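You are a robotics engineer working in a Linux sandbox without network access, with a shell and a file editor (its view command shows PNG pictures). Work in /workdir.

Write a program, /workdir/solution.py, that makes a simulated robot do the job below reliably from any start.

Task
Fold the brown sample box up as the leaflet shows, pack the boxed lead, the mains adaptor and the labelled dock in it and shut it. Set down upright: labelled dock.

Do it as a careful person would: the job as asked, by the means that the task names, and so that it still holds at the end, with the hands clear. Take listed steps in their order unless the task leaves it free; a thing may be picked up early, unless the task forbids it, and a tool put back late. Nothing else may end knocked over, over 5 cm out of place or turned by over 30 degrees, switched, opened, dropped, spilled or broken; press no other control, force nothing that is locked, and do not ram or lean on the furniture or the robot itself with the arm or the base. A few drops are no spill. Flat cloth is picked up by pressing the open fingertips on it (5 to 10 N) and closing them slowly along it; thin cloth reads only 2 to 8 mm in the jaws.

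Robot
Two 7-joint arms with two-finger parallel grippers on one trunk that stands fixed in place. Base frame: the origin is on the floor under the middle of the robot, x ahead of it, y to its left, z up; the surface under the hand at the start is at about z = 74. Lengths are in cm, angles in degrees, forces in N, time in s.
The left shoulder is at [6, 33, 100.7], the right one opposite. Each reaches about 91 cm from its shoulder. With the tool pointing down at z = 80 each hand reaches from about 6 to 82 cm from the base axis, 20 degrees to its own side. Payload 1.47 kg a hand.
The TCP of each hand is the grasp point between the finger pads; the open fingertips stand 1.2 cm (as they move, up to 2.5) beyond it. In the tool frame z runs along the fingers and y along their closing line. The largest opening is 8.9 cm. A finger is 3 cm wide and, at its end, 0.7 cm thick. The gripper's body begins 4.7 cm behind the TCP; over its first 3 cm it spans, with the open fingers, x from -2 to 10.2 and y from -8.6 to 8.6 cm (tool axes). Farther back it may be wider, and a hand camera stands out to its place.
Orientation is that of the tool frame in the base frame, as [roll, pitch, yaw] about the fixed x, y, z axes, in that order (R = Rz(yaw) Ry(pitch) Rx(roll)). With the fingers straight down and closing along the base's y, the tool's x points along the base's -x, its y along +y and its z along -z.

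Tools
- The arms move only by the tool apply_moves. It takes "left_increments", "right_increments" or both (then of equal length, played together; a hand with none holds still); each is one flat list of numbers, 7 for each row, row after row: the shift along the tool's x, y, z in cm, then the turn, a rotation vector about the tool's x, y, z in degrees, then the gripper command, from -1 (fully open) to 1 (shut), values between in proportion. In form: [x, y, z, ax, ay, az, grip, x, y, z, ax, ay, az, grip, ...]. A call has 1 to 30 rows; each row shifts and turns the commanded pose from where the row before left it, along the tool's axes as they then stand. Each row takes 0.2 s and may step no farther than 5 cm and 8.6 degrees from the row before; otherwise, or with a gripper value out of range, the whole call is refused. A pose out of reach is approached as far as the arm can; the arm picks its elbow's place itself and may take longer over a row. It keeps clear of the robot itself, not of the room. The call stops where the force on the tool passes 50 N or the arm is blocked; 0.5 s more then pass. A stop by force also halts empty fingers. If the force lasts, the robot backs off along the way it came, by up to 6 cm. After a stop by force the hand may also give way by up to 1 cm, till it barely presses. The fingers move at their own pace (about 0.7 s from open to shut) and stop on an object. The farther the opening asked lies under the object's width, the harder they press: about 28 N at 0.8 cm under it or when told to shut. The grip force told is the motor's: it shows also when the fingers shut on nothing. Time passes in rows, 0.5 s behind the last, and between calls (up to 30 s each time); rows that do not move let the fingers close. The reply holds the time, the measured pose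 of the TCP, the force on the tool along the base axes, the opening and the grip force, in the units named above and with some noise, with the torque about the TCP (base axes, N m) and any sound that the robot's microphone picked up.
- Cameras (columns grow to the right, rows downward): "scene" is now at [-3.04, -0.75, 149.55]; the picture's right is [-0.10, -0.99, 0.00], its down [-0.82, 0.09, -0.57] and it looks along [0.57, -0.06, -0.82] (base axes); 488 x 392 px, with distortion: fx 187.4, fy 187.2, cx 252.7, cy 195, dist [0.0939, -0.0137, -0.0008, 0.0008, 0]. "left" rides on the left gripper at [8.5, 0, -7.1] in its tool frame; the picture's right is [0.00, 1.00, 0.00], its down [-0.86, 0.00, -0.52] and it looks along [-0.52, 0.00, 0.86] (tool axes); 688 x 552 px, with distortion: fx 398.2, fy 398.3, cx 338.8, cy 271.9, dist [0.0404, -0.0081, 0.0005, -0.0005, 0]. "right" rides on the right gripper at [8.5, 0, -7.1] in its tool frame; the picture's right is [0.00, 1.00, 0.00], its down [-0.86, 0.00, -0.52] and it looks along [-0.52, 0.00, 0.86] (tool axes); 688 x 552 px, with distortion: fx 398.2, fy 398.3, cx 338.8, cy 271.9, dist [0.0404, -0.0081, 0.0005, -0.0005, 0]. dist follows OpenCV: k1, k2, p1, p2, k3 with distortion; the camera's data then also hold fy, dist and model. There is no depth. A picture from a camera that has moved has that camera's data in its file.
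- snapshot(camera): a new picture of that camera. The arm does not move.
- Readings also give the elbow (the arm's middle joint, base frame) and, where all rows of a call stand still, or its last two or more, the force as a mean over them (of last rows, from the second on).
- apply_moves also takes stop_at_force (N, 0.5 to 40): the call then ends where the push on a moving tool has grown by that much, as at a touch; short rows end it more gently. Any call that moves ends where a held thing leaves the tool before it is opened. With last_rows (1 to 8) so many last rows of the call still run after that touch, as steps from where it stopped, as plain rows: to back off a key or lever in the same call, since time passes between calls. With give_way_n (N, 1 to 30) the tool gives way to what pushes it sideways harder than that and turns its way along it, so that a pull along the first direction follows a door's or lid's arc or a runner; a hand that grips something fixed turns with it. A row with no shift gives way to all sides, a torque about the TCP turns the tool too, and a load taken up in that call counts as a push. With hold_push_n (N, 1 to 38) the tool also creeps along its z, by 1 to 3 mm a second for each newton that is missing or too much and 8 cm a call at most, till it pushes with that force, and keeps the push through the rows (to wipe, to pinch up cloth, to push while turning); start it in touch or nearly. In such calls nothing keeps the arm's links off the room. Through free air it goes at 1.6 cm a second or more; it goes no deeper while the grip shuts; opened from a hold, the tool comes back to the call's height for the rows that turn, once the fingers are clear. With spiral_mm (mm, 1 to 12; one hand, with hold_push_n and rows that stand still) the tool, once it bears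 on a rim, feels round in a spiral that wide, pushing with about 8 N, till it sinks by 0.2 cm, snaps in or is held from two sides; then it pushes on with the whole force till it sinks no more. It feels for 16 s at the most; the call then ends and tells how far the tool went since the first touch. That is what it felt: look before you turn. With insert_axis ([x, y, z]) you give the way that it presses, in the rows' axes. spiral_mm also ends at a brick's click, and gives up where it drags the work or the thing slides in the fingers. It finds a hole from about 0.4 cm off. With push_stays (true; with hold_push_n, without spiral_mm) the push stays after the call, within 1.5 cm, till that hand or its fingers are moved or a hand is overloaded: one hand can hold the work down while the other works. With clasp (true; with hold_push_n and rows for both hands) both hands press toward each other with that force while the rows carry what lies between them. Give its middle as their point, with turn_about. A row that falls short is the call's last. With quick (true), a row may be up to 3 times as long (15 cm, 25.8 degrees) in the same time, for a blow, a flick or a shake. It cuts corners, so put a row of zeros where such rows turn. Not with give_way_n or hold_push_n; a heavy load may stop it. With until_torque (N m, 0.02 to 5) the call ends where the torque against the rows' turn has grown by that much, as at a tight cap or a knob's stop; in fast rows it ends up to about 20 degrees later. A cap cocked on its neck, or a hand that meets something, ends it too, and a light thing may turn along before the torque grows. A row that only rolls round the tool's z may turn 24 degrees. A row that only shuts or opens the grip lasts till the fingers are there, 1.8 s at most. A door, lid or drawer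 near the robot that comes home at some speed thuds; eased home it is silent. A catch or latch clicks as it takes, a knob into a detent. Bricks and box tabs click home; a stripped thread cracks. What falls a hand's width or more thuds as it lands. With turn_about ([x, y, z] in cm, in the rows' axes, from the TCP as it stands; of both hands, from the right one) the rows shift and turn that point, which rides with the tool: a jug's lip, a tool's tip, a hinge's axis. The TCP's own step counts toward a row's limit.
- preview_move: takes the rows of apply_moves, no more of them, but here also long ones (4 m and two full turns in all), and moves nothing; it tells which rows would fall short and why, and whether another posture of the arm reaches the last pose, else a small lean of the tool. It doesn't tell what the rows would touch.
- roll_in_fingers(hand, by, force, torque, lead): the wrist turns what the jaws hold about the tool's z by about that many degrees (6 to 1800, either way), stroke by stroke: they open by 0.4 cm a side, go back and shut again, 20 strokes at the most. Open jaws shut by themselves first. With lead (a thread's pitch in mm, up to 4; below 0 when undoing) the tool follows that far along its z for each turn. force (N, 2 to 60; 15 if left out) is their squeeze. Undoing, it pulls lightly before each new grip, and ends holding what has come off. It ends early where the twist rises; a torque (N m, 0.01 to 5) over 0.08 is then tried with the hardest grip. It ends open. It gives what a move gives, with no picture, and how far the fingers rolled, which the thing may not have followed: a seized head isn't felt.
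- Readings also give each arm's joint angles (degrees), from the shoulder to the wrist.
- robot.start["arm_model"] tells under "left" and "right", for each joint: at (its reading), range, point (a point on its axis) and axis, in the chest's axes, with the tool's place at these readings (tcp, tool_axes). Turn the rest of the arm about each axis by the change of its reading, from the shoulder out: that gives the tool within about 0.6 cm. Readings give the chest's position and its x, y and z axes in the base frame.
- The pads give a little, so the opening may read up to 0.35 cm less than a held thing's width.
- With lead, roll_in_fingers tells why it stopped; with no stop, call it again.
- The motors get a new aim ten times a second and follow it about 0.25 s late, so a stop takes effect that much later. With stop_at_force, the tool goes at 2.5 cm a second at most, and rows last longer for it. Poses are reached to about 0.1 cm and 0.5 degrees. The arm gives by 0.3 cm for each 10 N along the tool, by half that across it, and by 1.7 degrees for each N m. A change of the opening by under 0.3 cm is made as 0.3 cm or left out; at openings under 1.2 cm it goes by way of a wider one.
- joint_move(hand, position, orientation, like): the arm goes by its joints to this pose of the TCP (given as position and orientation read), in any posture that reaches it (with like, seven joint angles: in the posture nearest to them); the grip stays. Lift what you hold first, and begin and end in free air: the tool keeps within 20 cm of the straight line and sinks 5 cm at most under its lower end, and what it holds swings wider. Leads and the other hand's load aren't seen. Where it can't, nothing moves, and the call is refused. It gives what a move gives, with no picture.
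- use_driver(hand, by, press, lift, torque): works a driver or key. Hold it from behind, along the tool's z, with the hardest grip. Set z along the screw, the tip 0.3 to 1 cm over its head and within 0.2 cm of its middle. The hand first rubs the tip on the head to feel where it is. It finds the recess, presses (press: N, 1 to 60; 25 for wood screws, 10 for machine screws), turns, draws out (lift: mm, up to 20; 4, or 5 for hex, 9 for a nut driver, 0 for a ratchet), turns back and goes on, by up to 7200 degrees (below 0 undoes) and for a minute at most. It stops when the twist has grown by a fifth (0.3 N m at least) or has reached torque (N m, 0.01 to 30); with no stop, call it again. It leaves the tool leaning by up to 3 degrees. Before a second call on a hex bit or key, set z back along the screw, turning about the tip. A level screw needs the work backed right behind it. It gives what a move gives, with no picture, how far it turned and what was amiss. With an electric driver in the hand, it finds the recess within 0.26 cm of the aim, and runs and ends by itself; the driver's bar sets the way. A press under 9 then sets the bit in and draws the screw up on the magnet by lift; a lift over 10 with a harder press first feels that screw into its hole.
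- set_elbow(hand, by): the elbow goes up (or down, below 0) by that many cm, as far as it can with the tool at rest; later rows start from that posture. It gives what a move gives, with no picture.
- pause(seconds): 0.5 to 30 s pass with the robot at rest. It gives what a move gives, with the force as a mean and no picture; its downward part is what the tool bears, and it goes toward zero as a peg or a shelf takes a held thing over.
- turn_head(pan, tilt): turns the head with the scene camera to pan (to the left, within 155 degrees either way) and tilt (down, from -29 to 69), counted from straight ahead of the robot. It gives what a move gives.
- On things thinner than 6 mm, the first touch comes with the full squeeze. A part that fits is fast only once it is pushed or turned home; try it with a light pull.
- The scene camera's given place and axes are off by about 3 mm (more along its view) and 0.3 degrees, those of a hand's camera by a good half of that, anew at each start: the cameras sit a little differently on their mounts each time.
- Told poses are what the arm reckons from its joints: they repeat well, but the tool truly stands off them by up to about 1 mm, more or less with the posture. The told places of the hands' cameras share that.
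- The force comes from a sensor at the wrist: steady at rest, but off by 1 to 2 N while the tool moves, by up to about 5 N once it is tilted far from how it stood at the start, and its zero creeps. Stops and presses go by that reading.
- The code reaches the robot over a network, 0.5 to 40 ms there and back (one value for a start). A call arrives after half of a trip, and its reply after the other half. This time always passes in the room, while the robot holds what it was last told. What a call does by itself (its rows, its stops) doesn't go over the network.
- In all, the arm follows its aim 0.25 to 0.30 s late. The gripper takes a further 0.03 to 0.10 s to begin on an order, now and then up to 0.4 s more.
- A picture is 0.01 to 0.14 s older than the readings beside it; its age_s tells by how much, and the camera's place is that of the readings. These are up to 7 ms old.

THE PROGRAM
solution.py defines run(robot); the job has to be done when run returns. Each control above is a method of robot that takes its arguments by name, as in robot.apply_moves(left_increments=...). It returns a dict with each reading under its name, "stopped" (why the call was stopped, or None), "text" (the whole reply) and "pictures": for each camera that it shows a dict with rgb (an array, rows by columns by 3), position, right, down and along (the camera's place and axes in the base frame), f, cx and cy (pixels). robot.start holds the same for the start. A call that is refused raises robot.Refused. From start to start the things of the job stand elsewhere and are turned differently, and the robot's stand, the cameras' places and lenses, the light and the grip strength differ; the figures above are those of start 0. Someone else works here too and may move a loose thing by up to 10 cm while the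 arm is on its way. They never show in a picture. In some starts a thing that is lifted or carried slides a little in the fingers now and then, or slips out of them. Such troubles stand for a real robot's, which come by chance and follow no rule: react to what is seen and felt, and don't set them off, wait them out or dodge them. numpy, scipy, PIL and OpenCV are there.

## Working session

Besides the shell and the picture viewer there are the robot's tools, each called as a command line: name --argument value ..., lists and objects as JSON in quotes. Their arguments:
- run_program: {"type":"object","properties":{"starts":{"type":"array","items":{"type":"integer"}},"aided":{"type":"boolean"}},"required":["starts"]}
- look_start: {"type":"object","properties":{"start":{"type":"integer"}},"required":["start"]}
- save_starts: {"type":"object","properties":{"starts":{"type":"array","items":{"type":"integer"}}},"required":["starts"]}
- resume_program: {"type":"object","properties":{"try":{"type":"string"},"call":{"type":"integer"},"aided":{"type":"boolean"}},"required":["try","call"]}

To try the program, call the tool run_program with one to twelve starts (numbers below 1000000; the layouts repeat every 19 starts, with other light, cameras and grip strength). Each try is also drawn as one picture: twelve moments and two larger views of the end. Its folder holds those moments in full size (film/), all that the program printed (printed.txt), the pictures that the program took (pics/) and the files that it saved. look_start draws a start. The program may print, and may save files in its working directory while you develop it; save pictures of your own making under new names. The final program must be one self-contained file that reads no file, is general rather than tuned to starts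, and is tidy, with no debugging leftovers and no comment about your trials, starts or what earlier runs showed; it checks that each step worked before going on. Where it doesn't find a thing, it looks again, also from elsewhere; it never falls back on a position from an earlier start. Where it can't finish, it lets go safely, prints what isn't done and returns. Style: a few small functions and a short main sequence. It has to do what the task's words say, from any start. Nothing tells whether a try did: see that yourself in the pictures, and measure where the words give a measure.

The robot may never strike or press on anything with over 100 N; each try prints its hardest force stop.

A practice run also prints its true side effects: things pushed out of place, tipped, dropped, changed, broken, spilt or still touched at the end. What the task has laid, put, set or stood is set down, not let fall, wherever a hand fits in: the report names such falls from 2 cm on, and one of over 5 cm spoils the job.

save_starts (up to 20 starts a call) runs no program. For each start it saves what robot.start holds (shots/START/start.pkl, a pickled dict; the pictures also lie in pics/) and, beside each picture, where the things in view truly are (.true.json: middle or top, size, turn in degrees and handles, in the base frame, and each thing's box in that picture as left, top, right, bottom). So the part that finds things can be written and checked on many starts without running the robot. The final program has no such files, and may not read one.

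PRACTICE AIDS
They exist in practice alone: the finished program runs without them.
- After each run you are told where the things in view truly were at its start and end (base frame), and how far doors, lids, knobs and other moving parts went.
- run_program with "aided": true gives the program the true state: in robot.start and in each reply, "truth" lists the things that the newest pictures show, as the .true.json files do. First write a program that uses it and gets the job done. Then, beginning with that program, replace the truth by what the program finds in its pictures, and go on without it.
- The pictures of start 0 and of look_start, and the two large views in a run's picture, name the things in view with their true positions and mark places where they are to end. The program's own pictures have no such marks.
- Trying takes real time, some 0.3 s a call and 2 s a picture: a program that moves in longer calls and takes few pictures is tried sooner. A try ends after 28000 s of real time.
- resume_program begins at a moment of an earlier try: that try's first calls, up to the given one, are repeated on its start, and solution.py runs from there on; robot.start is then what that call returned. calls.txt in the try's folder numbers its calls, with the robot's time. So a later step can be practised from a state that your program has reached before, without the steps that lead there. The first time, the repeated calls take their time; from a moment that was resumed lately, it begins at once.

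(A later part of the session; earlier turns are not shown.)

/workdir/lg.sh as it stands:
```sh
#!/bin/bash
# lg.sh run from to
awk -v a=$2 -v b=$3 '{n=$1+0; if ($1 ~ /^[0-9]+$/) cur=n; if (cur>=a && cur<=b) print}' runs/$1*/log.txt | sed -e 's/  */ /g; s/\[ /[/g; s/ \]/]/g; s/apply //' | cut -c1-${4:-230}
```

```bash
cd /workdir && ./lg.sh 047_start6 0 17 250; echo; ./lg.sh 047_start9 4 34 250
```

```text
== CP 0 STEP find_box
1 3s joint park<survey<find_box l[40. 58.1 102.] F[-0.1 -0.3 -0.1] w8.9/0 q[-34 -11 -2 120 0 71 -36] e[5.7 33. 130.5] 
2 7s joint park<survey<find_box r[54. -31. 102.] F[-0.3 0.3 0.4] w8.9/0 q[22 1 -20 108 0 72 2] e[11.5 -32.7 130.] 
3 8s turn_ survey<find_box 
4 8s snaps scene view<dev_view<survey 
 FIT 162cm 0.1s (48.8,29.2,-121.5) err(-0.0,-0.1,-0.5) tilt 0/0
5 8s snaps scene view<dev_view<uncover 
6 13s travel<press<uncover l[72.5 62.8 85.5] F[-0.2 0.1 0.2] w0.0/22 q[-28 46 3 75 10 42 -33] e[28. 44.3 117.3] {li=1 fl=-2} 
7 16s press<uncover<find_box l[72.6 62.9 79.1] F[-1. 0.2 6.] w0.0/23 {fl=-3 t-shirt[73. 61.7 76.9 0. 0.]} 
8 18s press<uncover<find_box l[72.7 62.9 78.9] F[-1.2 0.2 7.] w0.0/23 
9 23s travel<press<uncover r[43.1 19.9 84.2] F[-0.2 0. 0.5] w0.0/23 q[51 29 4 109 1 17 85] e[17.5 -18.1 123.8] 
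10 26s press<uncover<find_box r[43.1 19.9 77.2] F[0. 0.1 0.3] w0.0/23 
11 28s press<uncover<find_box r[43.2 20. 76.6] F[-3. -3.3 9.] w0.0/22 
12 35s drag<uncover<find_box r[35.9 7.9 76.5] F[8. 13.8 29.5] w0.0/22 {fl=-2 box[43. 20.1 74.2 -30. 0.] t-shirt[71.5 59.6 76.6 0. 0.]} 
13 36s drag<uncover<find_box r[34.4 5.5 76.6] F[8.5 11.2 27.3] w0.0/22 {box[41.8 18.3 74.2 -29. 0.] t-shirt[71. 59.1 76.6 0. 0.]} 
14 38s rise<park<survey l[72.6 62.9 91.1] F[0. 0.1 0.] w0.0/23 {t-shirt[70.7 58.9 77. 0. 0.]} 
15 38s rise<park<survey r[34.1 5.2 76.8] F[-0.6 -0.5 3.] w0.0/0 {in=1 box[42.3 18.5 74.2 -30. 0.]} STOP stopped in row 2 (right hand): the force on the tool passed its limit at 127 N (the readings are from after the stop); the commanded pose is now t
## TROUBLE stopped in row 2 (right hand): the force on the tool passed its limit at 127 N (the readings are from after the stop); the commanded pose is now the measured one
 uncover
 job.survey()
 ~~~~~~~~~~^^
 File "solution.py", line 573, in survey
 self.park("left", "right")
 ~~~~~~~~~^^^^^^^^^^^^^^^^^
 File "solution.py", line 493, in park
 self.rise(hand)
 ~~~~~~~~~^^^^^^
 File "solution.py", line 470, in rise
 self.move(hand, moved(pose, lift / 2 * Z), within_reach(hand, moved(pose, lift * Z)), settle=1)
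 ~~~~~~~~~^^^^^^^^^^^^^^^^^^^^^^^^^^^^^^^^^^^^^^^^^^^^^^^^^^^^^^^^^^^^^^^^^^^^^^^^^^^^^^^^^^^^^^
 File "solution.py", line 462, in move
 return self.play([{hand: pose} for pose in poses], **options)
 ~~~~~~~~~^^^^^^^^^^^^^^^^^^^^^^^^^^^^^^^^^^^^^^^^^^^^^
 File "solution.py", line 456, in play
 raise Trouble(stopped or short[0])
<run_path>.Trouble: stopped in row 2 (right hand): the force on the tool passed its limit at 127 N (the readings are from after the stop); the commanded pose is now the measured one

== CP 15 END
16 38s snaps scene view<dev_view 
## t=38 calls=16 (40.0,14.9,-121.5) err(-2.3,-3.6,-1.5) tilt 0/0

4 8s snaps scene view<dev_view<survey 
 FIT 141cm 0.0s (50.4,34.3,-102.5) err(-0.5,0.5,0.5) tilt 0/1
5 8s snaps scene view<dev_view<uncover 
6 12s travel<press<uncover l[71.9 64.1 85.5] F[0. -0.5 -0.2] w0.0/22 q[-30 46 3 74 10 42 -34] e[27.6 45. 117.3] {w+=-2 w-=1 box[58.9 27.4 74.4 -24. 1.] t-shirt[81.4 55.7 77.3 0. 0.]} 
7 15s press<uncover<find_box l[71.9 64.2 78.5] F[0.3 -0.6 0.3] w0.0/22 {e-+=2 box[58.8 27.1 74.6 -32. 2.] t-shirt[82.7 54.2 77.2 0. 0.]} 
8 17s press<uncover<find_box l[72. 64.2 76.8] F[-1.4 -1. 2.8] w0.0/22 {ba=-1 e-+=3 box[59.2 28.1 74.7 -36. 2.] t-shirt[83.6 53.5 77.3 0. 0.]} 
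9 22s travel<press<uncover r[47.9 23.6 84.1] F[-0.2 0. -0.2] w0.0/21 q[42 40 12 90 8 28 55] e[22.3 -16.9 119.6] {e+-=1} 
10 25s press<uncover<find_box r[48. 23.7 77.1] F[-0.5 0. -0.4] w0.0/22 
11 27s press<uncover<find_box r[48.1 23.8 76.5] F[-2.9 -3.6 8.8] w0.0/23 {fr=2 e++=2} 
12 34s drag<uncover<find_box r[45.2 9.2 76.5] F[1.5 12.8 26.6] w0.0/22 {fr=0 ba=1 fl=-1 e++=1 box[56.1 18.3 74.2 -26. 0.] t-shirt[79.2 49. 77. 0. 0.]} 
13 34s drag<uncover<find_box r[44.5 7. 76.5] F[2.1 10. 26.1] w0.0/22 {box[55.6 16.5 74.2 -26. 0.] t-shirt[78.7 47.9 76.9 0. 0.]} 
14 36s rise<park<survey l[71.9 64.2 91.4] F[-0.1 -0.6 -0.1] w0.0/22 
15 38s rise<park<survey r[44.2 6.4 90.] F[-0.1 -0.1 -0.2] w0.0/22 
16 40s rise<park<survey l[72. 64.2 98.] F[0.2 -0.1 0.1] w0.0/22 
17 42s joint park<survey<uncover l[40.1 57.9 102.] F[0.3 -0.1 0.] w0.0/22 q[-33 -11 -3 120 0 71 -36] e[5.6 33.1 130.5] 
18 44s rise<park<survey r[44.3 6.4 97.9] F[-0.3 -0.1 -0.2] w0.0/22 
19 46s joint park<survey<uncover r[54. -30.9 102.] F[-0.2 0. 0.2] w0.0/22 q[-7 0 9 108 0 72 2] e[11.5 -32.8 130.] 
20 47s turn_ survey<uncover<find_box 
21 47s snaps scene view<dev_view<survey 
 FIT 130cm 0.0s (55.1,16.7,-115.2) err(-0.3,0.5,-0.2) tilt 0/0 w+=0/-2 e-+=0/3
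== CP 21 find_box
22 52s travel<press<pin r[46.9 -1.2 84.2] F[-0.1 0. -0.2] w0.0/21 q[11 13 25 129 4 26 57] e[16.7 -28.6 128.1] 
23 55s press<pin<touch r[46.9 -1.2 77.2] F[-0.2 -0.1 -0.1] w0.0/21 {e-+=1} 
24 57s press<pin<touch r[47. -1.1 76.6] F[-3.5 -3. 9.7] w0.0/22 
25 60s travel<press<pin l[67.7 43.6 84.1] F[-0.2 0. 0.1] w0.0/22 q[-19 46 7 70 7 74 -40] e[29.7 40.3 117.2] {box[54.9 16.8 74.2 -24. 0.]} 
26 64s press<pin<touch l[67.8 43.7 77.9] F[0.5 0.1 2.3] w0.0/22 {ba=-0 li=-2 w+=-0 box[55.6 16.5 74.6 -26. 2.]} STOP stopped in row 14 (left hand): the force on the tool changed by as much as was asked; the commanded pose now lies on the row's line, 
27 66s press<pin<touch l[67.9 43.7 77.7] F[-2.5 -0.2 9.9] w0.0/22 {fl=0} 
28 73s drag<slide_to<find_box l[51.1 49.2 77.] F[6.3 -2.2 13.2] w0.0/22 r[45. 0.2 76.9] F[3.2 -2.2 9.2] w0.0/22 {li=-1 w-=-2 box[54.1 17.2 74.6 -26. 1.] t-shirt[72.3 48.8 76.6 0. 0.]} 
29 76s drag<slide_to<find_box l[43.5 50.7 76.5] F[8.3 -1.9 12.6] w0.0/22 r[43.8 1.3 76.6] F[3.2 -4.6 10.8] w0.0/22 {w-=-0 box[53.6 17.7 74.3 -27. 1.]} 
30 78s rise<park<survey l[43. 50.6 91.2] F[-0.2 0.1 -0.1] w0.0/22 
31 80s rise<park<survey r[43.5 1.4 91.3] F[0.1 0. 0.] w0.0/22 {box[54.2 17.3 74.5 -29. 2.]} 
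32 82s rise<park<survey l[43. 50.7 98.] F[-0.2 0.5 -0.2] w0.0/22 
33 83s joint park<survey<slide_to l[40. 58. 102.] F[-0.1 -0.2 -0.2] w0.0/22 q[-34 -10 -2 119 0 71 -36] e[5.7 33.1 130.5] 
34 84s rise<park<survey r[43.5 1.4 98.] F[-0.2 -0.1 0.1] w0.0/21 
```

```bash
cd /workdir && for r in runs/047_*; do echo $r $(stat -c %y $r/cp_000.pkl | cut -c12-19) $(stat -c %y $r/log.txt | cut -c12-19) $(stat -c %y $r/film.png | cut -c12-19) $(tail -1 $r/log.txt | cut -c1-24); done; nproc; ls runs/047_start6/film; cat runs/043_start6/printed.txt
```

```text
runs/047_start1 13:01:04 13:06:35 00:00:00 ## t=258 calls=124 (46.
runs/047_start10 13:01:14 13:31:54 00:00:00 ## t=1233 calls=595 (46
runs/047_start11 13:01:17 13:32:33 00:00:00 ## t=1259 calls=594 (48
runs/047_start12 13:01:18 13:32:45 00:00:00 ## t=1240 calls=577 (43
runs/047_start2 13:01:04 13:30:47 00:00:00 ## t=1190 calls=560 (43
runs/047_start3 13:01:02 13:30:54 00:00:00 ## t=1204 calls=541 (43
runs/047_start4 13:00:50 13:15:02 00:00:00 ## t=609 calls=287 (45.
runs/047_start5 13:00:49 13:24:54 00:00:00 ## t=980 calls=452 (42.
runs/047_start6 13:01:45 13:23:57 00:00:00 ## t=38 calls=16 (40.0,
runs/047_start7 13:00:50 13:30:31 00:00:00 ## t=1168 calls=529 (42
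runs/047_start8 13:00:48 13:28:07 00:00:00 ## t=1100 calls=487 (43
runs/047_start9 13:01:17 15:27:29 00:00:00 ## t=395 calls=177 (99.
2
00_0s.png
01_7s.png
02_8s.png
03_8s.png
04_9s.png
05_16s.png
06_23s.png
07_28s.png
08_35s.png
09_35s.png
10_39s.png
11_39s.png
DONE
t=42 calls=23 (46.8,20.5,-119.3) err(-0.1,-0.1,-0.3) tilt 0/0
```

View /workdir/runs/047_start6/film.png

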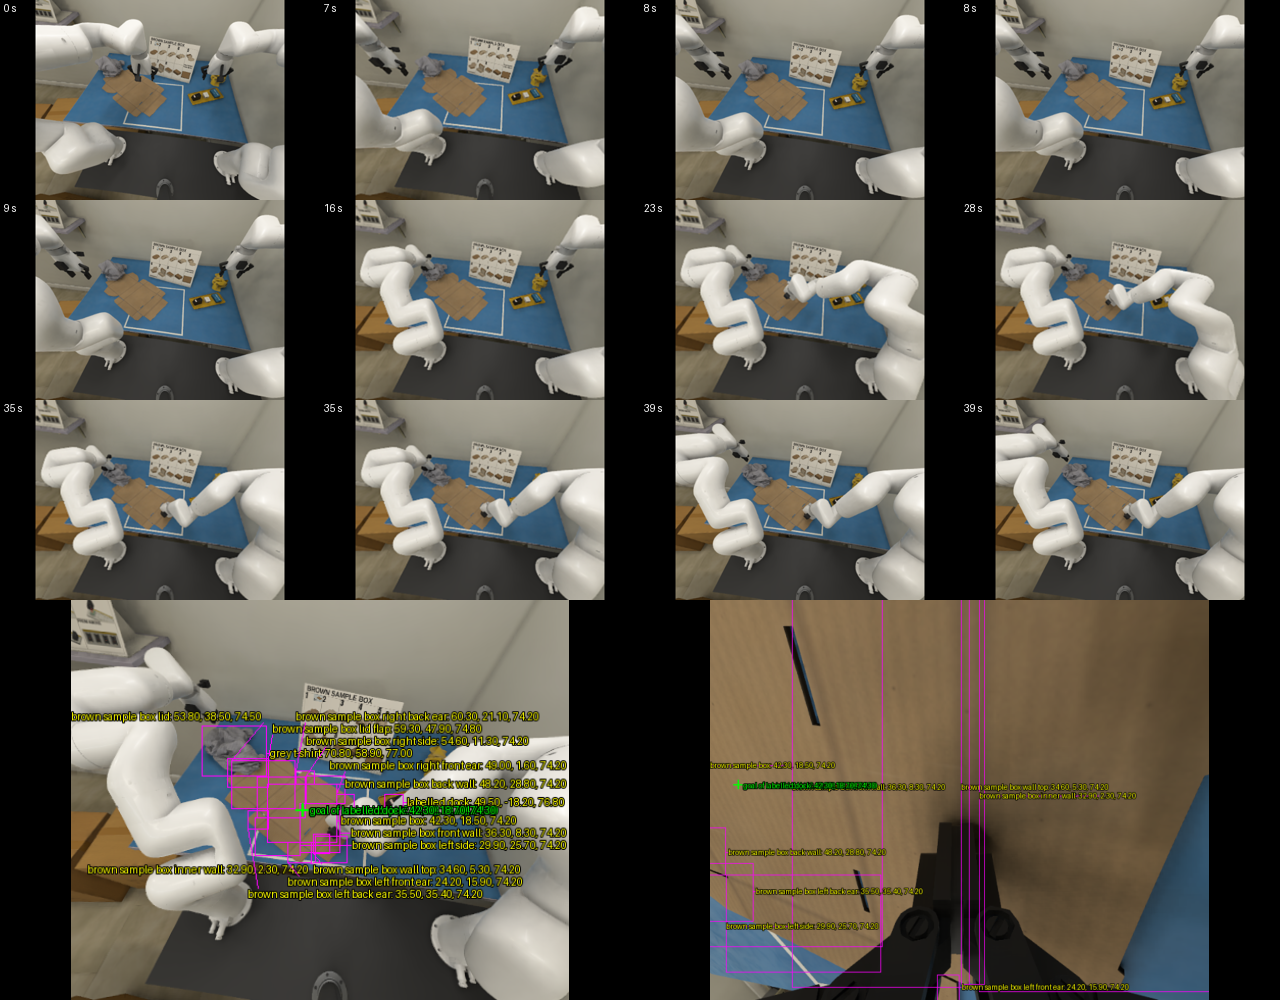

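```bash
cd /workdir
./lg.sh 047_start1 36 62 200 | grep -v "snaps\|park"; echo; ./lg.sh 047_start1 74 79 200; echo; ./lg.sh 047_start7 39 45 200; echo;  ./lg.sh 047_start3 54 60 200
```

```text
37 80s travel<above<find_box l[45.5 27.2 100.5] F[-0.2 0.3 0.] w0.0/22 q[-32 -19 36 126 12 70 91] e[3.1 27.5 129.8] 
39 83s travel<above<find_box l[45.5 27.2 100.4] F[0.1 0.1 0.1] w0.0/22 q[-18 -16 23 126 7 69 4] e[3.2 29.9 130.2] 
41 87s travel<above<find_box l[45.5 27.2 100.5] F[-0.2 0.2 0.2] w0.0/22 q[-5 -15 12 126 3 68 -83] e[3.3 31.7 130.3] 
44 92s travel<above<find_box r[46.4 3.2 100.2] F[0.2 -0.1 0.2] w0.0/22 q[34 14 9 94 -2 73 -48] e[15.4 -25.6 128.] 
46 96s travel<above<find_box r[46.4 3.2 100.2] F[0.1 0. 0.2] w0.0/22 q[40 13 2 94 -1 73 40] e[14.9 -25.2 128.] 
48 99s travel<above<find_box r[46.4 3.2 100.2] F[0. 0.1 0.2] w0.0/21 q[47 13 -5 94 1 73 129] e[14.5 -24.7 128.] 
 FIT 787cm 0.4s (45.6,24.1,91.6) err(0.0,0.0,-0.4) tilt 0/0
 mounts [22 7 1 -6 37 8 -2 -11 -30 9 -7 28 4 2 16 -8 -7 24]
== CP 50 STEP fold_sides
== CP 50 bend<fold_sides
51 107s travel<press<pin r[45.7 19.4 84.7] F[-0.3 -0.2 0.] w0.0/22 q[45 32 5 101 38 29 107] e[19.8 -18.6 122.8] 
52 111s press<pin<hold r[45.7 19.4 77.8] F[-0.3 -0.4 0.1] w0.0/22 
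53 113s press<pin<hold r[45.9 19.6 77.1] F[-5.3 -6.5 18.] w0.0/22 
54 116s travel<above<look l[45.4 26.9 100.4] F[0. 0. 0.] w0.0/22 q[-28 -18 33 126 10 70 91] e[3.1 28.1 129.9] 
 FIT 245cm 0.1s (45.9,24.3,91.6) err(0.1,-0.1,-0.4) tilt 0/0
57 120s travel<prise<bend l[26.5 26.7 83.8] F[-0.2 0.3 -0.1] w0.0/21 q[-12 -52 37 174 35 56 88] e[-13.4 25.7 122.1] 
58 124s prise<bend<fold_sides l[26.6 26.8 76.9] F[0. -0.1 0.3] w0.0/22 
59 125s prise<bend<fold_sides l[26.6 26.7 76.9] F[0. 0. 0.2] w0.0/22 
60 126s prise<bend<fold_sides l[26.6 26.7 76.4] F[-1.1 1.2 4.6] w0.0/22 
61 128s prise<bend<fold_sides l[26.9 26.7 76.4] F[0.3 0.8 1.4] w0.0/22 STOP stopped in row 5 (left hand): the force on the tool passed its limit at 77 N (the readings are from after the stop); the com
37 82s travel<above<find_box l[61.8 35.6 100.3] F[-0.2 -0.2 0.] w0.0/22 q[-13 17 13 90 -4 74 -92] e[19.3 34.9 127.3] 
39 86s travel<above<find_box l[61.6 35.6 100.3] F[-0.1 -0.2 0.2] w0.0/22 q[-5 16 3 91 -1 74 -4] e[19.1 33.9 127.4] 
41 90s travel<above<find_box l[61.6 35.6 100.3] F[0.1 -0.1 0.1] w0.0/23 q[3 16 -7 91 2 74 84] e[19.1 32.9 127.4] 
44 96s travel<above<find_box r[58.9 6.4 100.2] F[0.1 -0.3 0.] w0.0/22 q[34 44 6 48 -4 89 130] e[25.7 -19.1 118.1] 
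46 100s travel<above<find_box r[59. 6.5 100.2] F[0.1 -0.1 0.2] w0.0/21 q[28 46 19 46 -13 90 44] e[26.7 -19.8 117.5] 
48 104s travel<above<find_box r[58.9 6.5 100.2] F[0. -0.2 0.] w0.0/21 q[23 47 30 47 -22 91 -43] e[27.4 -20.9 117.4] 
 FIT 830cm 0.4s (60.9,21.5,-91.5) err(-0.1,0.0,0.5) tilt 0/0
 mounts [2 8 -3 -6 2 -8 4 -17 22 3 9 -6 -2 11 -4 10 2 -5]
== CP 50 STEP fold_sides
== CP 50 bend<fold_sides
51 110s travel<press<pin r[60.8 16.8 84.5] F[-0.3 -0.5 0.3] w0.0/22 q[32 50 9 72 25 43 112] e[27.5 -18.9 115.6] 
52 114s press<pin<hold r[60.7 16.7 77.6] F[-0.2 -0.1 0.5] w0.0/22 
53 116s press<pin<hold r[61. 16.9 77.1] F[-6.5 -5.9 18.] w0.0/22 
54 120s travel<above<look l[60.9 24.4 100.2] F[0.2 -0.2 0.3] w0.0/23 q[-10 17 23 91 -7 74 101] e[19.4 33.4 127.3] 
 FIT 214cm 0.1s (61.2,21.7,-91.4) err(-0.0,0.0,-0.4) tilt 0/0
57 123s travel<prise<bend l[41.9 25.1 83.8] F[0.1 -0.3 0.2] w0.0/22 q[-15 -7 28 148 5 39 102] e[7.5 30.9 130.4] 
58 127s prise<bend<fold_sides l[41.9 25.2 76.8] F[0. 0. 0.1] w0.0/23 
59 128s prise<bend<fold_sides l[41.9 25.2 76.8] F[-0. 0.2 0.1] w0.0/23 
60 129s prise<bend<fold_sides l[42. 25.2 76.4] F[-0.7 0.8 4.9] w0.0/23 
61 132s prise<bend<fold_sides l[42.8 25.2 76.4] F[-0.8 -0.4 2.] w0.0/23 
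62 134s prise<bend<fold_sides l[43.2 25.2 76.4] F[-4.1 -0.5 5.2] w0.0/22 
 FIT 78cm 0.0s (62.1,25.1,86.7) err(1.0,0.3,-0.3) tilt 0/0
38 80s travel<above<find_box l[62.2 26.9 100.2] F[0.3 0.1 0.1] w0.0/23 q[-12 19 22 88 -8 74 98] e[20.1 34. 126.9] 
40 84s travel<above<find_box l[62.2 26.9 100.2] F[0.3 -0.2 0.4] w0.0/23 q[-20 20 32 89 -11 74 10] e[20.3 35.2 126.7] 
42 87s travel<above<find_box l[62.2 26.9 100.3] F[0.3 -0.1 0.1] w0.0/23 q[-30 23 46 88 -17 76 -76] e[20.8 37.3 126.1] 
45 92s travel<above<find_box r[60.8 3.3 100.2] F[0.1 -0.2 -0.1] w0.0/22 q[24 44 20 49 -14 89 -48] e[27.2 -21.6 118.2] 
47 96s travel<above<find_box r[60.9 3.3 100.2] F[-0.1 -0. 0.2] w0.0/22 q[31 43 6 49 -4 88 38] e[26.2 -20.4 118.5] 
49 99s travel<above<find_box r[60.8 3.3 100.2] F[0.2 -0.2 0.2] w0.0/22 q[37 43 -8 50 5 88 124] e[25.3 -19.2 118.6] 
 FIT 718cm 0.4s (60.9,24.7,86.7) err(-0.2,-0.1,-0.3) tilt 0/0
 mounts [7 15 4 -27 14 0 3 4 9 -3 3 2 5 -14 -47 -3 6 -15]
== CP 51 STEP fold_sides
== CP 51 bend<fold_sides
52 107s travel<press<pin r[60.7 19.9 84.5] F[0.7 0.8 -0.3] w0.0/22 q[35 54 7 64 24 44 117] e[27.6 -17.1 113.6] 
53 111s press<pin<hold r[60.7 19.9 77.5] F[0.6 0.7 0.4] w0.0/22 
54 113s press<pin<hold r[61. 20.1 77.1] F[-5.2 -4.3 17.2] w0.0/22 
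55 117s travel<above<look l[61. 27.6 100.4] F[0.4 -0.2 0.] w0.0/22 q[-13 16 22 92 -6 73 96] e[18.9 34. 127.5] 
 FIT 182cm 0.1s (61.3,25.0,86.8) err(-0.1,-0.1,-0.2) tilt 0/0
58 120s travel<prise<bend l[42.2 29. 83.9] F[0.1 -0.2 0.] w0.0/22 q[-15 -8 22 148 4 39 94] e[7.3 31.3 130.4] 
59 123s prise<bend<fold_sides l[42.3 29.1 76.9] F[0.5 0.1 0.1] w0.0/23 
60 124s prise<bend<fold_sides l[42.3 29.1 76.9] F[0.3 0. 0.2] w0.0/23 
61 125s prise<bend<fold_sides l[42.4 29. 76.5] F[-1.3 0.4 5.5] w0.0/23 
62 128s prise<bend<fold_sides l[43.1 28.9 76.5] F[-1.5 -1. 3.3] w0.0/23 
 FIT 145cm 0.1s (47.1,25.7,89.0) err(-0.1,0.5,-0.0) tilt 0/0
38 81s travel<above<find_box l[47.2 27.6 100.2] F[-0.3 -0.1 -0.3] w0.0/23 q[-29 -14 34 123 8 69 90] e[4.9 29. 130.2] 
40 85s travel<above<find_box l[47.1 27.6 100.3] F[-0.1 0. 0.] w0.0/23 q[-20 -13 25 124 6 68 2] e[4.8 30.2 130.3] 
42 88s travel<above<find_box l[47.1 27.6 100.2] F[-0.2 -0.2 -0.] w0.0/23 q[-9 -12 15 124 3 68 -86] e[4.8 31.4 130.4] 
45 95s travel<above<find_box r[46.8 3.7 100.5] F[0.1 0.2 0.] w0.0/23 q[16 16 30 93 -8 73 -41] e[17.2 -27. 127.6] 
47 98s travel<above<find_box r[46.8 3.6 100.5] F[0. 0.3 -0.2] w0.0/23 q[25 15 20 93 -5 73 47] e[16.4 -26.2 127.8] 
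49 102s travel<above<find_box r[46.8 3.7 100.5] F[0.1 0.3 -0.3] w0.0/23 q[33 14 10 93 -2 73 135] e[15.7 -25.6 127.8] 
 FIT 766cm 0.4s (47.1,25.2,89.0) err(-0.1,-0.0,0.0) tilt 0/0
 mounts [14 1 -6 1 21 -3 3 2 6 4 12 -24 -4 11 -30 -19 0 -7]
== CP 51 STEP fold_sides
== CP 51 bend<fold_sides
52 110s travel<press<pin r[46.9 20.4 84.7] F[0.3 0.3 -0.2] w0.0/22 q[36 35 16 99 25 26 117] e[22.1 -19.5 121.8] 
53 114s press<pin<hold r[46.9 20.4 77.7] F[0.3 0.4 -0.3] w0.0/23 
54 116s press<pin<hold r[47.2 20.7 77.] F[-4.2 -5. 17.1] w0.0/22 
55 119s travel<above<look l[47. 28.1 100.6] F[-0.1 0.3 0.2] w0.0/23 q[-30 -14 34 123 9 70 88] e[4.8 28.9 130.2] 
 FIT 252cm 0.1s (47.3,25.5,88.9) err(-0.1,0.0,-0.1) tilt 0/0
58 123s travel<prise<bend l[28.2 28.8 84.2] F[0. 0. 0.1] w0.0/23 q[-17 -47 33 172 30 53 82] e[-10.7 25. 124.] 
59 127s prise<bend<fold_sides l[28.2 28.7 77.1] F[-0.1 0.2 0.1] w0.0/22 
60 128s prise<bend<fold_sides l[28.2 28.7 77.1] F[-0.2 0.3 0.1] w0.0/23 
61 129s prise<bend<fold_sides l[28.3 28.7 76.4] F[-0.9 -0.6 4.6] w0.0/23 
62 132s prise<bend<fold_sides l[29.1 28.7 76.4] F[-1.9 0.3 3.5] w0.0/22 

74 158s snaps left view<dev_view<above 
75 158s snaps scene view<dev_view<look 
 FIT 244cm 0.1s (46.1,24.7,91.6) err(0.0,-0.0,-0.4) tilt 0/0
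76 161s travel<prise<bend l[26.8 27.1 84.] F[0.1 0.4 0.4] w0.0/22 q[-13 -52 37 174 34 56 87] e[-13. 25.2 122.2] 
77 164s prise<bend<fold_sides l[26.9 27.1 77.] F[-0.2 0.3 0.3] w0.0/22 
78 165s prise<bend<fold_sides l[26.9 27.1 77.] F[-0.2 0.2 0.4] w0.0/22 
79 166s prise<bend<fold_sides l[27. 27.1 76.4] F[-1.4 1.1 5.2] w0.0/21 STOP stopped in row 4 (left hand): the force on the tool passed its limit at 65 N (the readings are from after the stop); the com
74 158s sweep<fold<bend l[54.1 24.8 78.9] F[-7.3 0.8 13.6] w0.0/23 {s-=148 e+-=-30 e--=-30} 
75 164s pause fold<bend<fold_sides {s-=150 e+-=-39 e--=-39} 
76 166s fold<bend<fold_sides l[47.5 25. 87.4] F[0.2 0.4 0.1] w0.0/23 {s-=87 e+-=-18 e--=-18} 
77 168s rise<travel<above l[47.5 25. 92.] F[0. -0.4 -0.3] w0.0/23 
78 170s travel<above<look l[61.3 24.7 100.4] F[0.1 0. 0.1] w0.0/23 q[-26 21 41 89 -14 75 106] e[20.3 36. 126.7] 
79 170s snaps left view<dev_view<above 
74 153s sweep<fold<bend l[54.3 28.4 79.1] F[-9.5 1.1 16.1] w0.0/22 {s+=146 e++=-24 e-+=-24} 
75 154s sweep<fold<bend l[54.4 28.4 79.] F[-7.6 0.7 13.8] w0.0/22 {s+=148 e++=-32 e-+=-32} 
76 159s pause fold<bend<fold_sides {s+=150 e++=-40 e-+=-40} 
77 162s fold<bend<fold_sides l[47.7 28.7 87.5] F[0.9 -0.3 -0.2] w0.0/23 {s+=88 e++=-19 e-+=-19} 
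78 163s rise<travel<above l[47.8 28.8 92.] F[0.2 0. -0.4] w0.0/22 
79 165s travel<above<look l[61.4 28. 100.4] F[0.5 0.1 0.1] w0.0/23 q[-24 19 35 90 -11 74 99] e[19.6 35.8 127.] 
74 161s pause fold<bend<fold_sides {s+=152 e++=-48 e-+=-48} 
75 164s fold<bend<fold_sides l[33.6 28.8 87.4] F[-0.5 0.1 -0.3] w0.0/23 {s+=89 e++=-24 e-+=-24} 
76 165s rise<travel<above l[33.6 28.9 92.] F[-0.1 -0.1 -0.2] w0.0/22 
77 168s travel<above<look l[47.4 28.5 100.4] F[0. 0.2 0.] w0.0/23 q[-32 -14 35 123 8 69 88] e[5.2 28.9 130.2] 
78 168s snaps left view<dev_view<above 
79 168s snaps scene view<dev_view<look 
 FIT 250cm 0.1s (47.8,25.7,88.6) err(-0.1,0.0,-0.4) tilt 0/0 s+=90/89 e++=-22/-24 e-+=-24/-24
== CP 79 bend<fold_sides

39 81s travel<above<look l[51.8 29. 100.4] F[-0.1 -0.3 -0.2] w0.0/23 q[-25 -3 29 114 2 69 93] e[9.7 31.9 130.2] 
40 81s snaps left view<dev_view<above 
41 81s snaps scene view<dev_view<look 
 FIT 260cm 0.1s (52.1,26.4,89.4) err(-0.0,0.0,0.4) tilt 0/0
42 85s travel<prise<bend l[32.9 29.5 83.9] F[0. -0.1 0.] w0.0/22 q[-19 -30 30 165 22 44 86] e[-3.5 26.9 128.2] 
43 88s prise<bend<fold_sides l[32.9 29.5 76.9] F[0. -0.3 0.2] w0.0/23 
44 89s prise<bend<fold_sides l[32.9 29.5 77.] F[0.1 -0.2 0.3] w0.0/22 
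45 90s prise<bend<fold_sides l[33. 29.5 76.4] F[-1.4 -0. 4.7] w0.0/23 STOP stopped in row 4 (left hand): the force on the tool passed its limit at 50 N (the readings are from after the stop); the comm

54 117s travel<above<look l[51.1 28. 100.5] F[0.3 -0.5 -0.2] w0.0/21 q[-26 -5 31 116 3 69 96] e[8.9 31.4 130.3] 
55 117s snaps left view<dev_view<above 
56 117s snaps scene view<dev_view<look 
 FIT 247cm 0.1s (51.4,25.4,91.6) err(0.0,-0.0,-0.4) tilt 0/0
57 121s travel<prise<bend l[32.3 27.8 83.9] F[0.3 -0.6 -0.2] w0.0/21 q[-18 -32 34 166 25 45 89] e[-4.5 26.5 127.8] 
58 124s prise<bend<fold_sides l[32.3 27.7 76.9] F[0. -0.6 -0.6] w0.0/22 
59 125s prise<bend<fold_sides l[32.4 27.7 76.9] F[-0. -0.6 -0.4] w0.0/21 
60 126s prise<bend<fold_sides l[32.2 27.7 76.5] F[-2.7 -0.3 10.1] w0.0/21 STOP stopped in row 3 (left hand): the force on the tool passed its limit at 50 N (the readings are from after the stop); the 
```

```bash
cd /workdir && ./lg.sh 047_start4 38 45 170 | grep -v "snaps\|park"; echo; ./lg.sh 047_start4 57 82 170| grep -v "snaps\|park"; echo; ./lg.sh 047_start4 220 228 170| grep -v "snaps\|park"; echo; ./lg.sh 047_start4 262 285 170| grep -v "snaps\|park"
```

```text
38 80s press<pin<hold r[44.5 19.5 77.2] F[-5.2 -7.4 19.8] w0.0/23 
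39 84s travel<above<look l[44.3 27.4 100.4] F[-0.2 0.3 -0.1] w0.0/23 q[-33 -22 36 128 13 70 88] e[1.9 26.7 129.5] 
 FIT 241cm 0.1s (44.5,24.4,90.9) err(-0.0,-0.1,-0.1) tilt 0/0
42 87s travel<prise<bend l[25.3 27.1 84.] F[-0.6 0.3 0.2] w0.0/22 q[-10 -57 36 176 34 60 89] e[-15.2 26.1 120.4] 
43 91s prise<bend<fold_sides l[25.3 27.1 77.] F[-0.3 0.4 0.2] w0.0/23 
44 92s prise<bend<fold_sides l[25.3 27.1 77.] F[-0.2 0.4 0.2] w0.0/23 
45 93s prise<bend<fold_sides l[25.4 27.1 76.5] F[-2.2 1. 6.3] w0.0/0 STOP stopped in row 3 (left hand): the force on the tool passed its limit at 50 N (the readings are f

57 123s travel<above<look l[44.4 27.5 100.6] F[-0.1 0.2 0.3] w0.0/0 q[-33 -21 36 128 13 71 87] e[2. 26.8 129.5] 
 FIT 225cm 0.1s (44.7,24.7,90.9) err(0.0,-0.1,-0.1) tilt 0/0
60 126s travel<prise<bend l[25.4 27.3 84.] F[-0.3 0.2 0.2] w0.0/0 q[-11 -56 35 176 34 60 88] e[-15.1 26. 120.5] 
61 131s prise<bend<fold_sides l[25.4 27.2 77.1] F[-0.5 0.1 -0.1] w0.0/0 
62 132s prise<bend<fold_sides l[25.4 27.3 77.1] F[-0.6 0.3 0.] w0.0/0 
63 133s prise<bend<fold_sides l[25.4 27.3 76.4] F[-2.2 1.1 4.6] w0.0/0 
64 136s prise<bend<fold_sides l[26.3 27.3 76.5] F[-2. 0.3 3.8] w0.0/0 
65 138s prise<bend<fold_sides l[26.7 27.3 76.5] F[-4.9 -0.8 2.6] w0.0/0 
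66 139s prise<bend<fold_sides l[26.8 27.3 76.5] F[-10.9 1.1 6.9] w0.1/2 
67 140s prise<bend<fold_sides l[27. 27.3 76.5] F[-8.5 1.1 2.6] w0.1/2 
68 142s prise<bend<fold_sides l[27. 27.3 76.5] F[-12.3 2.8 5.6] w0.1/2 {box[45. 25. 74.1 -179. 0.]} 
69 143s prise<bend<fold_sides l[27.7 27.6 77.] F[-0.4 0.6 0.8] w0.0/0 
70 144s prise<bend<fold_sides l[27.8 27.8 77.] F[-0.5 -0.1 -0.1] w0.0/0 
71 148s prise<bend<fold_sides l[30.1 27.9 81.7] F[-0.6 0.1 0.] w0.0/0 
72 150s prise<bend<fold_sides l[26.1 27.8 81.5] F[-0.3 0.5 0.3] w0.0/0 
73 152s rise<travel<sweep l[26.3 27.8 92.] F[-0.4 0. 0.4] w0.0/0 
74 154s travel<sweep<fold l[25.6 27.5 77.7] F[-0.5 0. 0.6] w0.0/0 q[32 -33 -29 181 -30 32 125] e[-2.8 41.6 127.8] 
75 160s sweep<fold<bend l[37.6 27.7 78.4] F[-0.6 0. 0.3] w0.0/0 
76 162s sweep<fold<bend l[37.5 27.7 78.5] F[-0.6 0.1 0.4] w0.0/0 
77 167s pause fold<bend<fold_sides 
78 170s fold<bend<fold_sides l[30.9 27.6 87.4] F[-0.3 0.3 0.4] w0.0/0 
79 171s rise<travel<above l[30.9 27.6 92.] F[-0.7 0.4 0.2] w0.0/0 
80 173s travel<above<look l[44.8 27.8 100.5] F[-0.1 0.1 0.4] w0.0/0 q[45 -20 -33 127 -12 70 109] e[3.9 39.2 129.7] 
 FIT 238cm 0.1s (45.0,25.0,90.8) err(0.0,-0.0,-0.2) tilt 0/0
## Not yet: it does not stay as it should

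220 475s prise<bend<fold_sides l[63.5 28.8 77.] F[-0.5 0.3 0.5] w0.0/0 
221 476s prise<bend<fold_sides l[63.5 28.8 77.] F[-0.5 0.5 0.4] w0.0/0 
222 477s prise<bend<fold_sides l[63.5 28.8 76.5] F[-3.2 1.2 5.5] w0.0/0 
223 480s prise<bend<fold_sides l[62.9 28.8 76.5] F[2.5 0.4 4.7] w0.0/0 
224 482s prise<bend<fold_sides l[62.5 28.8 76.5] F[5.5 1.3 3.7] w0.0/1 
225 483s prise<bend<fold_sides l[62.4 28.8 76.5] F[8. 1.1 3.7] w0.1/2 
226 484s prise<bend<fold_sides l[62.3 28.8 76.5] F[10. 1.3 4.2] w0.1/2 
227 486s prise<bend<fold_sides l[62.2 28.9 76.8] F[-2.9 0. 4.9] w0.0/1 STOP stopped in row 4 (left hand): the force on the tool passed its limit at 50 N (the readings are

262 560s travel<above<look l[44.7 29.3 100.4] F[-0.5 0.5 0.5] w0.0/0 q[-32 -20 33 128 11 70 86] e[2.4 27.4 129.7] 
 FIT 277cm 0.1s (44.9,26.5,90.3) err(0.0,-0.0,0.3) tilt 0/0 s+=89/89 e++=-27/-26 e-+=-26/-26
265 563s travel<prise<bend l[64. 29.4 83.9] F[-0.5 1.1 0.6] w0.0/0 q[-25 34 34 98 -23 55 104] e[25.4 38.7 122.5] 
266 567s prise<bend<fold_sides l[64. 29.5 76.9] F[-0.4 0.9 0.5] w0.0/0 
267 568s prise<bend<fold_sides l[64. 29.5 77.] F[-0.4 0.9 0.5] w0.0/0 {box[44.9 26.6 74.1 -180. 0.]} 
268 569s prise<bend<fold_sides l[64. 29.5 76.5] F[-2.5 1.6 6.] w0.0/0 
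269 572s prise<bend<fold_sides l[63.3 29.5 76.5] F[2.6 1.2 4.7] w0.0/0 
270 574s prise<bend<fold_sides l[62.9 29.6 76.5] F[6. 1. 2.6] w0.0/1 
271 575s prise<bend<fold_sides l[62.8 29.6 76.5] F[7.3 1.4 4.5] w0.1/2 
272 576s prise<bend<fold_sides l[62.8 29.6 76.5] F[10.5 0.6 2.8] w0.1/2 
273 578s prise<bend<fold_sides l[62.4 29.9 76.8] F[2.3 1. 7.4] w0.1/1 
274 579s prise<bend<fold_sides l[62.4 30. 76.8] F[5. 0.6 6.3] w0.1/2 
275 583s prise<bend<fold_sides l[59.5 30. 80.9] F[-0.3 0.7 0.3] w0.0/0 
276 584s prise<bend<fold_sides l[63.5 30. 80.8] F[-0.5 0.6 0.2] w0.0/0 
277 586s rise<travel<sweep l[63.6 30. 92.1] F[-0.2 0.5 0.5] w0.0/0 
278 588s travel<sweep<fold l[63.9 29.6 77.5] F[-0.6 1. 0.8] w0.0/0 q[-24 40 31 100 -27 48 111] e[27.6 39.4 120.2] 
279 594s sweep<fold<bend l[51.9 29.6 78.4] F[-0.2 0.9 0.3] w0.0/0 
280 596s sweep<fold<bend l[51.9 29.6 78.4] F[-0.1 0.8 0.4] w0.0/0 
281 601s pause fold<bend<fold_sides 
282 605s fold<bend<fold_sides l[58.6 29.5 87.3] F[-0.2 0.5 0.5] w0.0/0 
283 606s rise<travel<above l[58.6 29.6 91.9] F[-0.4 0.7 0.4] w0.0/0 
284 609s travel<above<look l[44.9 29.4 100.5] F[-0.4 0.6 0.4] w0.0/0 q[-38 -21 38 127 14 70 84] e[2.7 26.4 129.5] 
```

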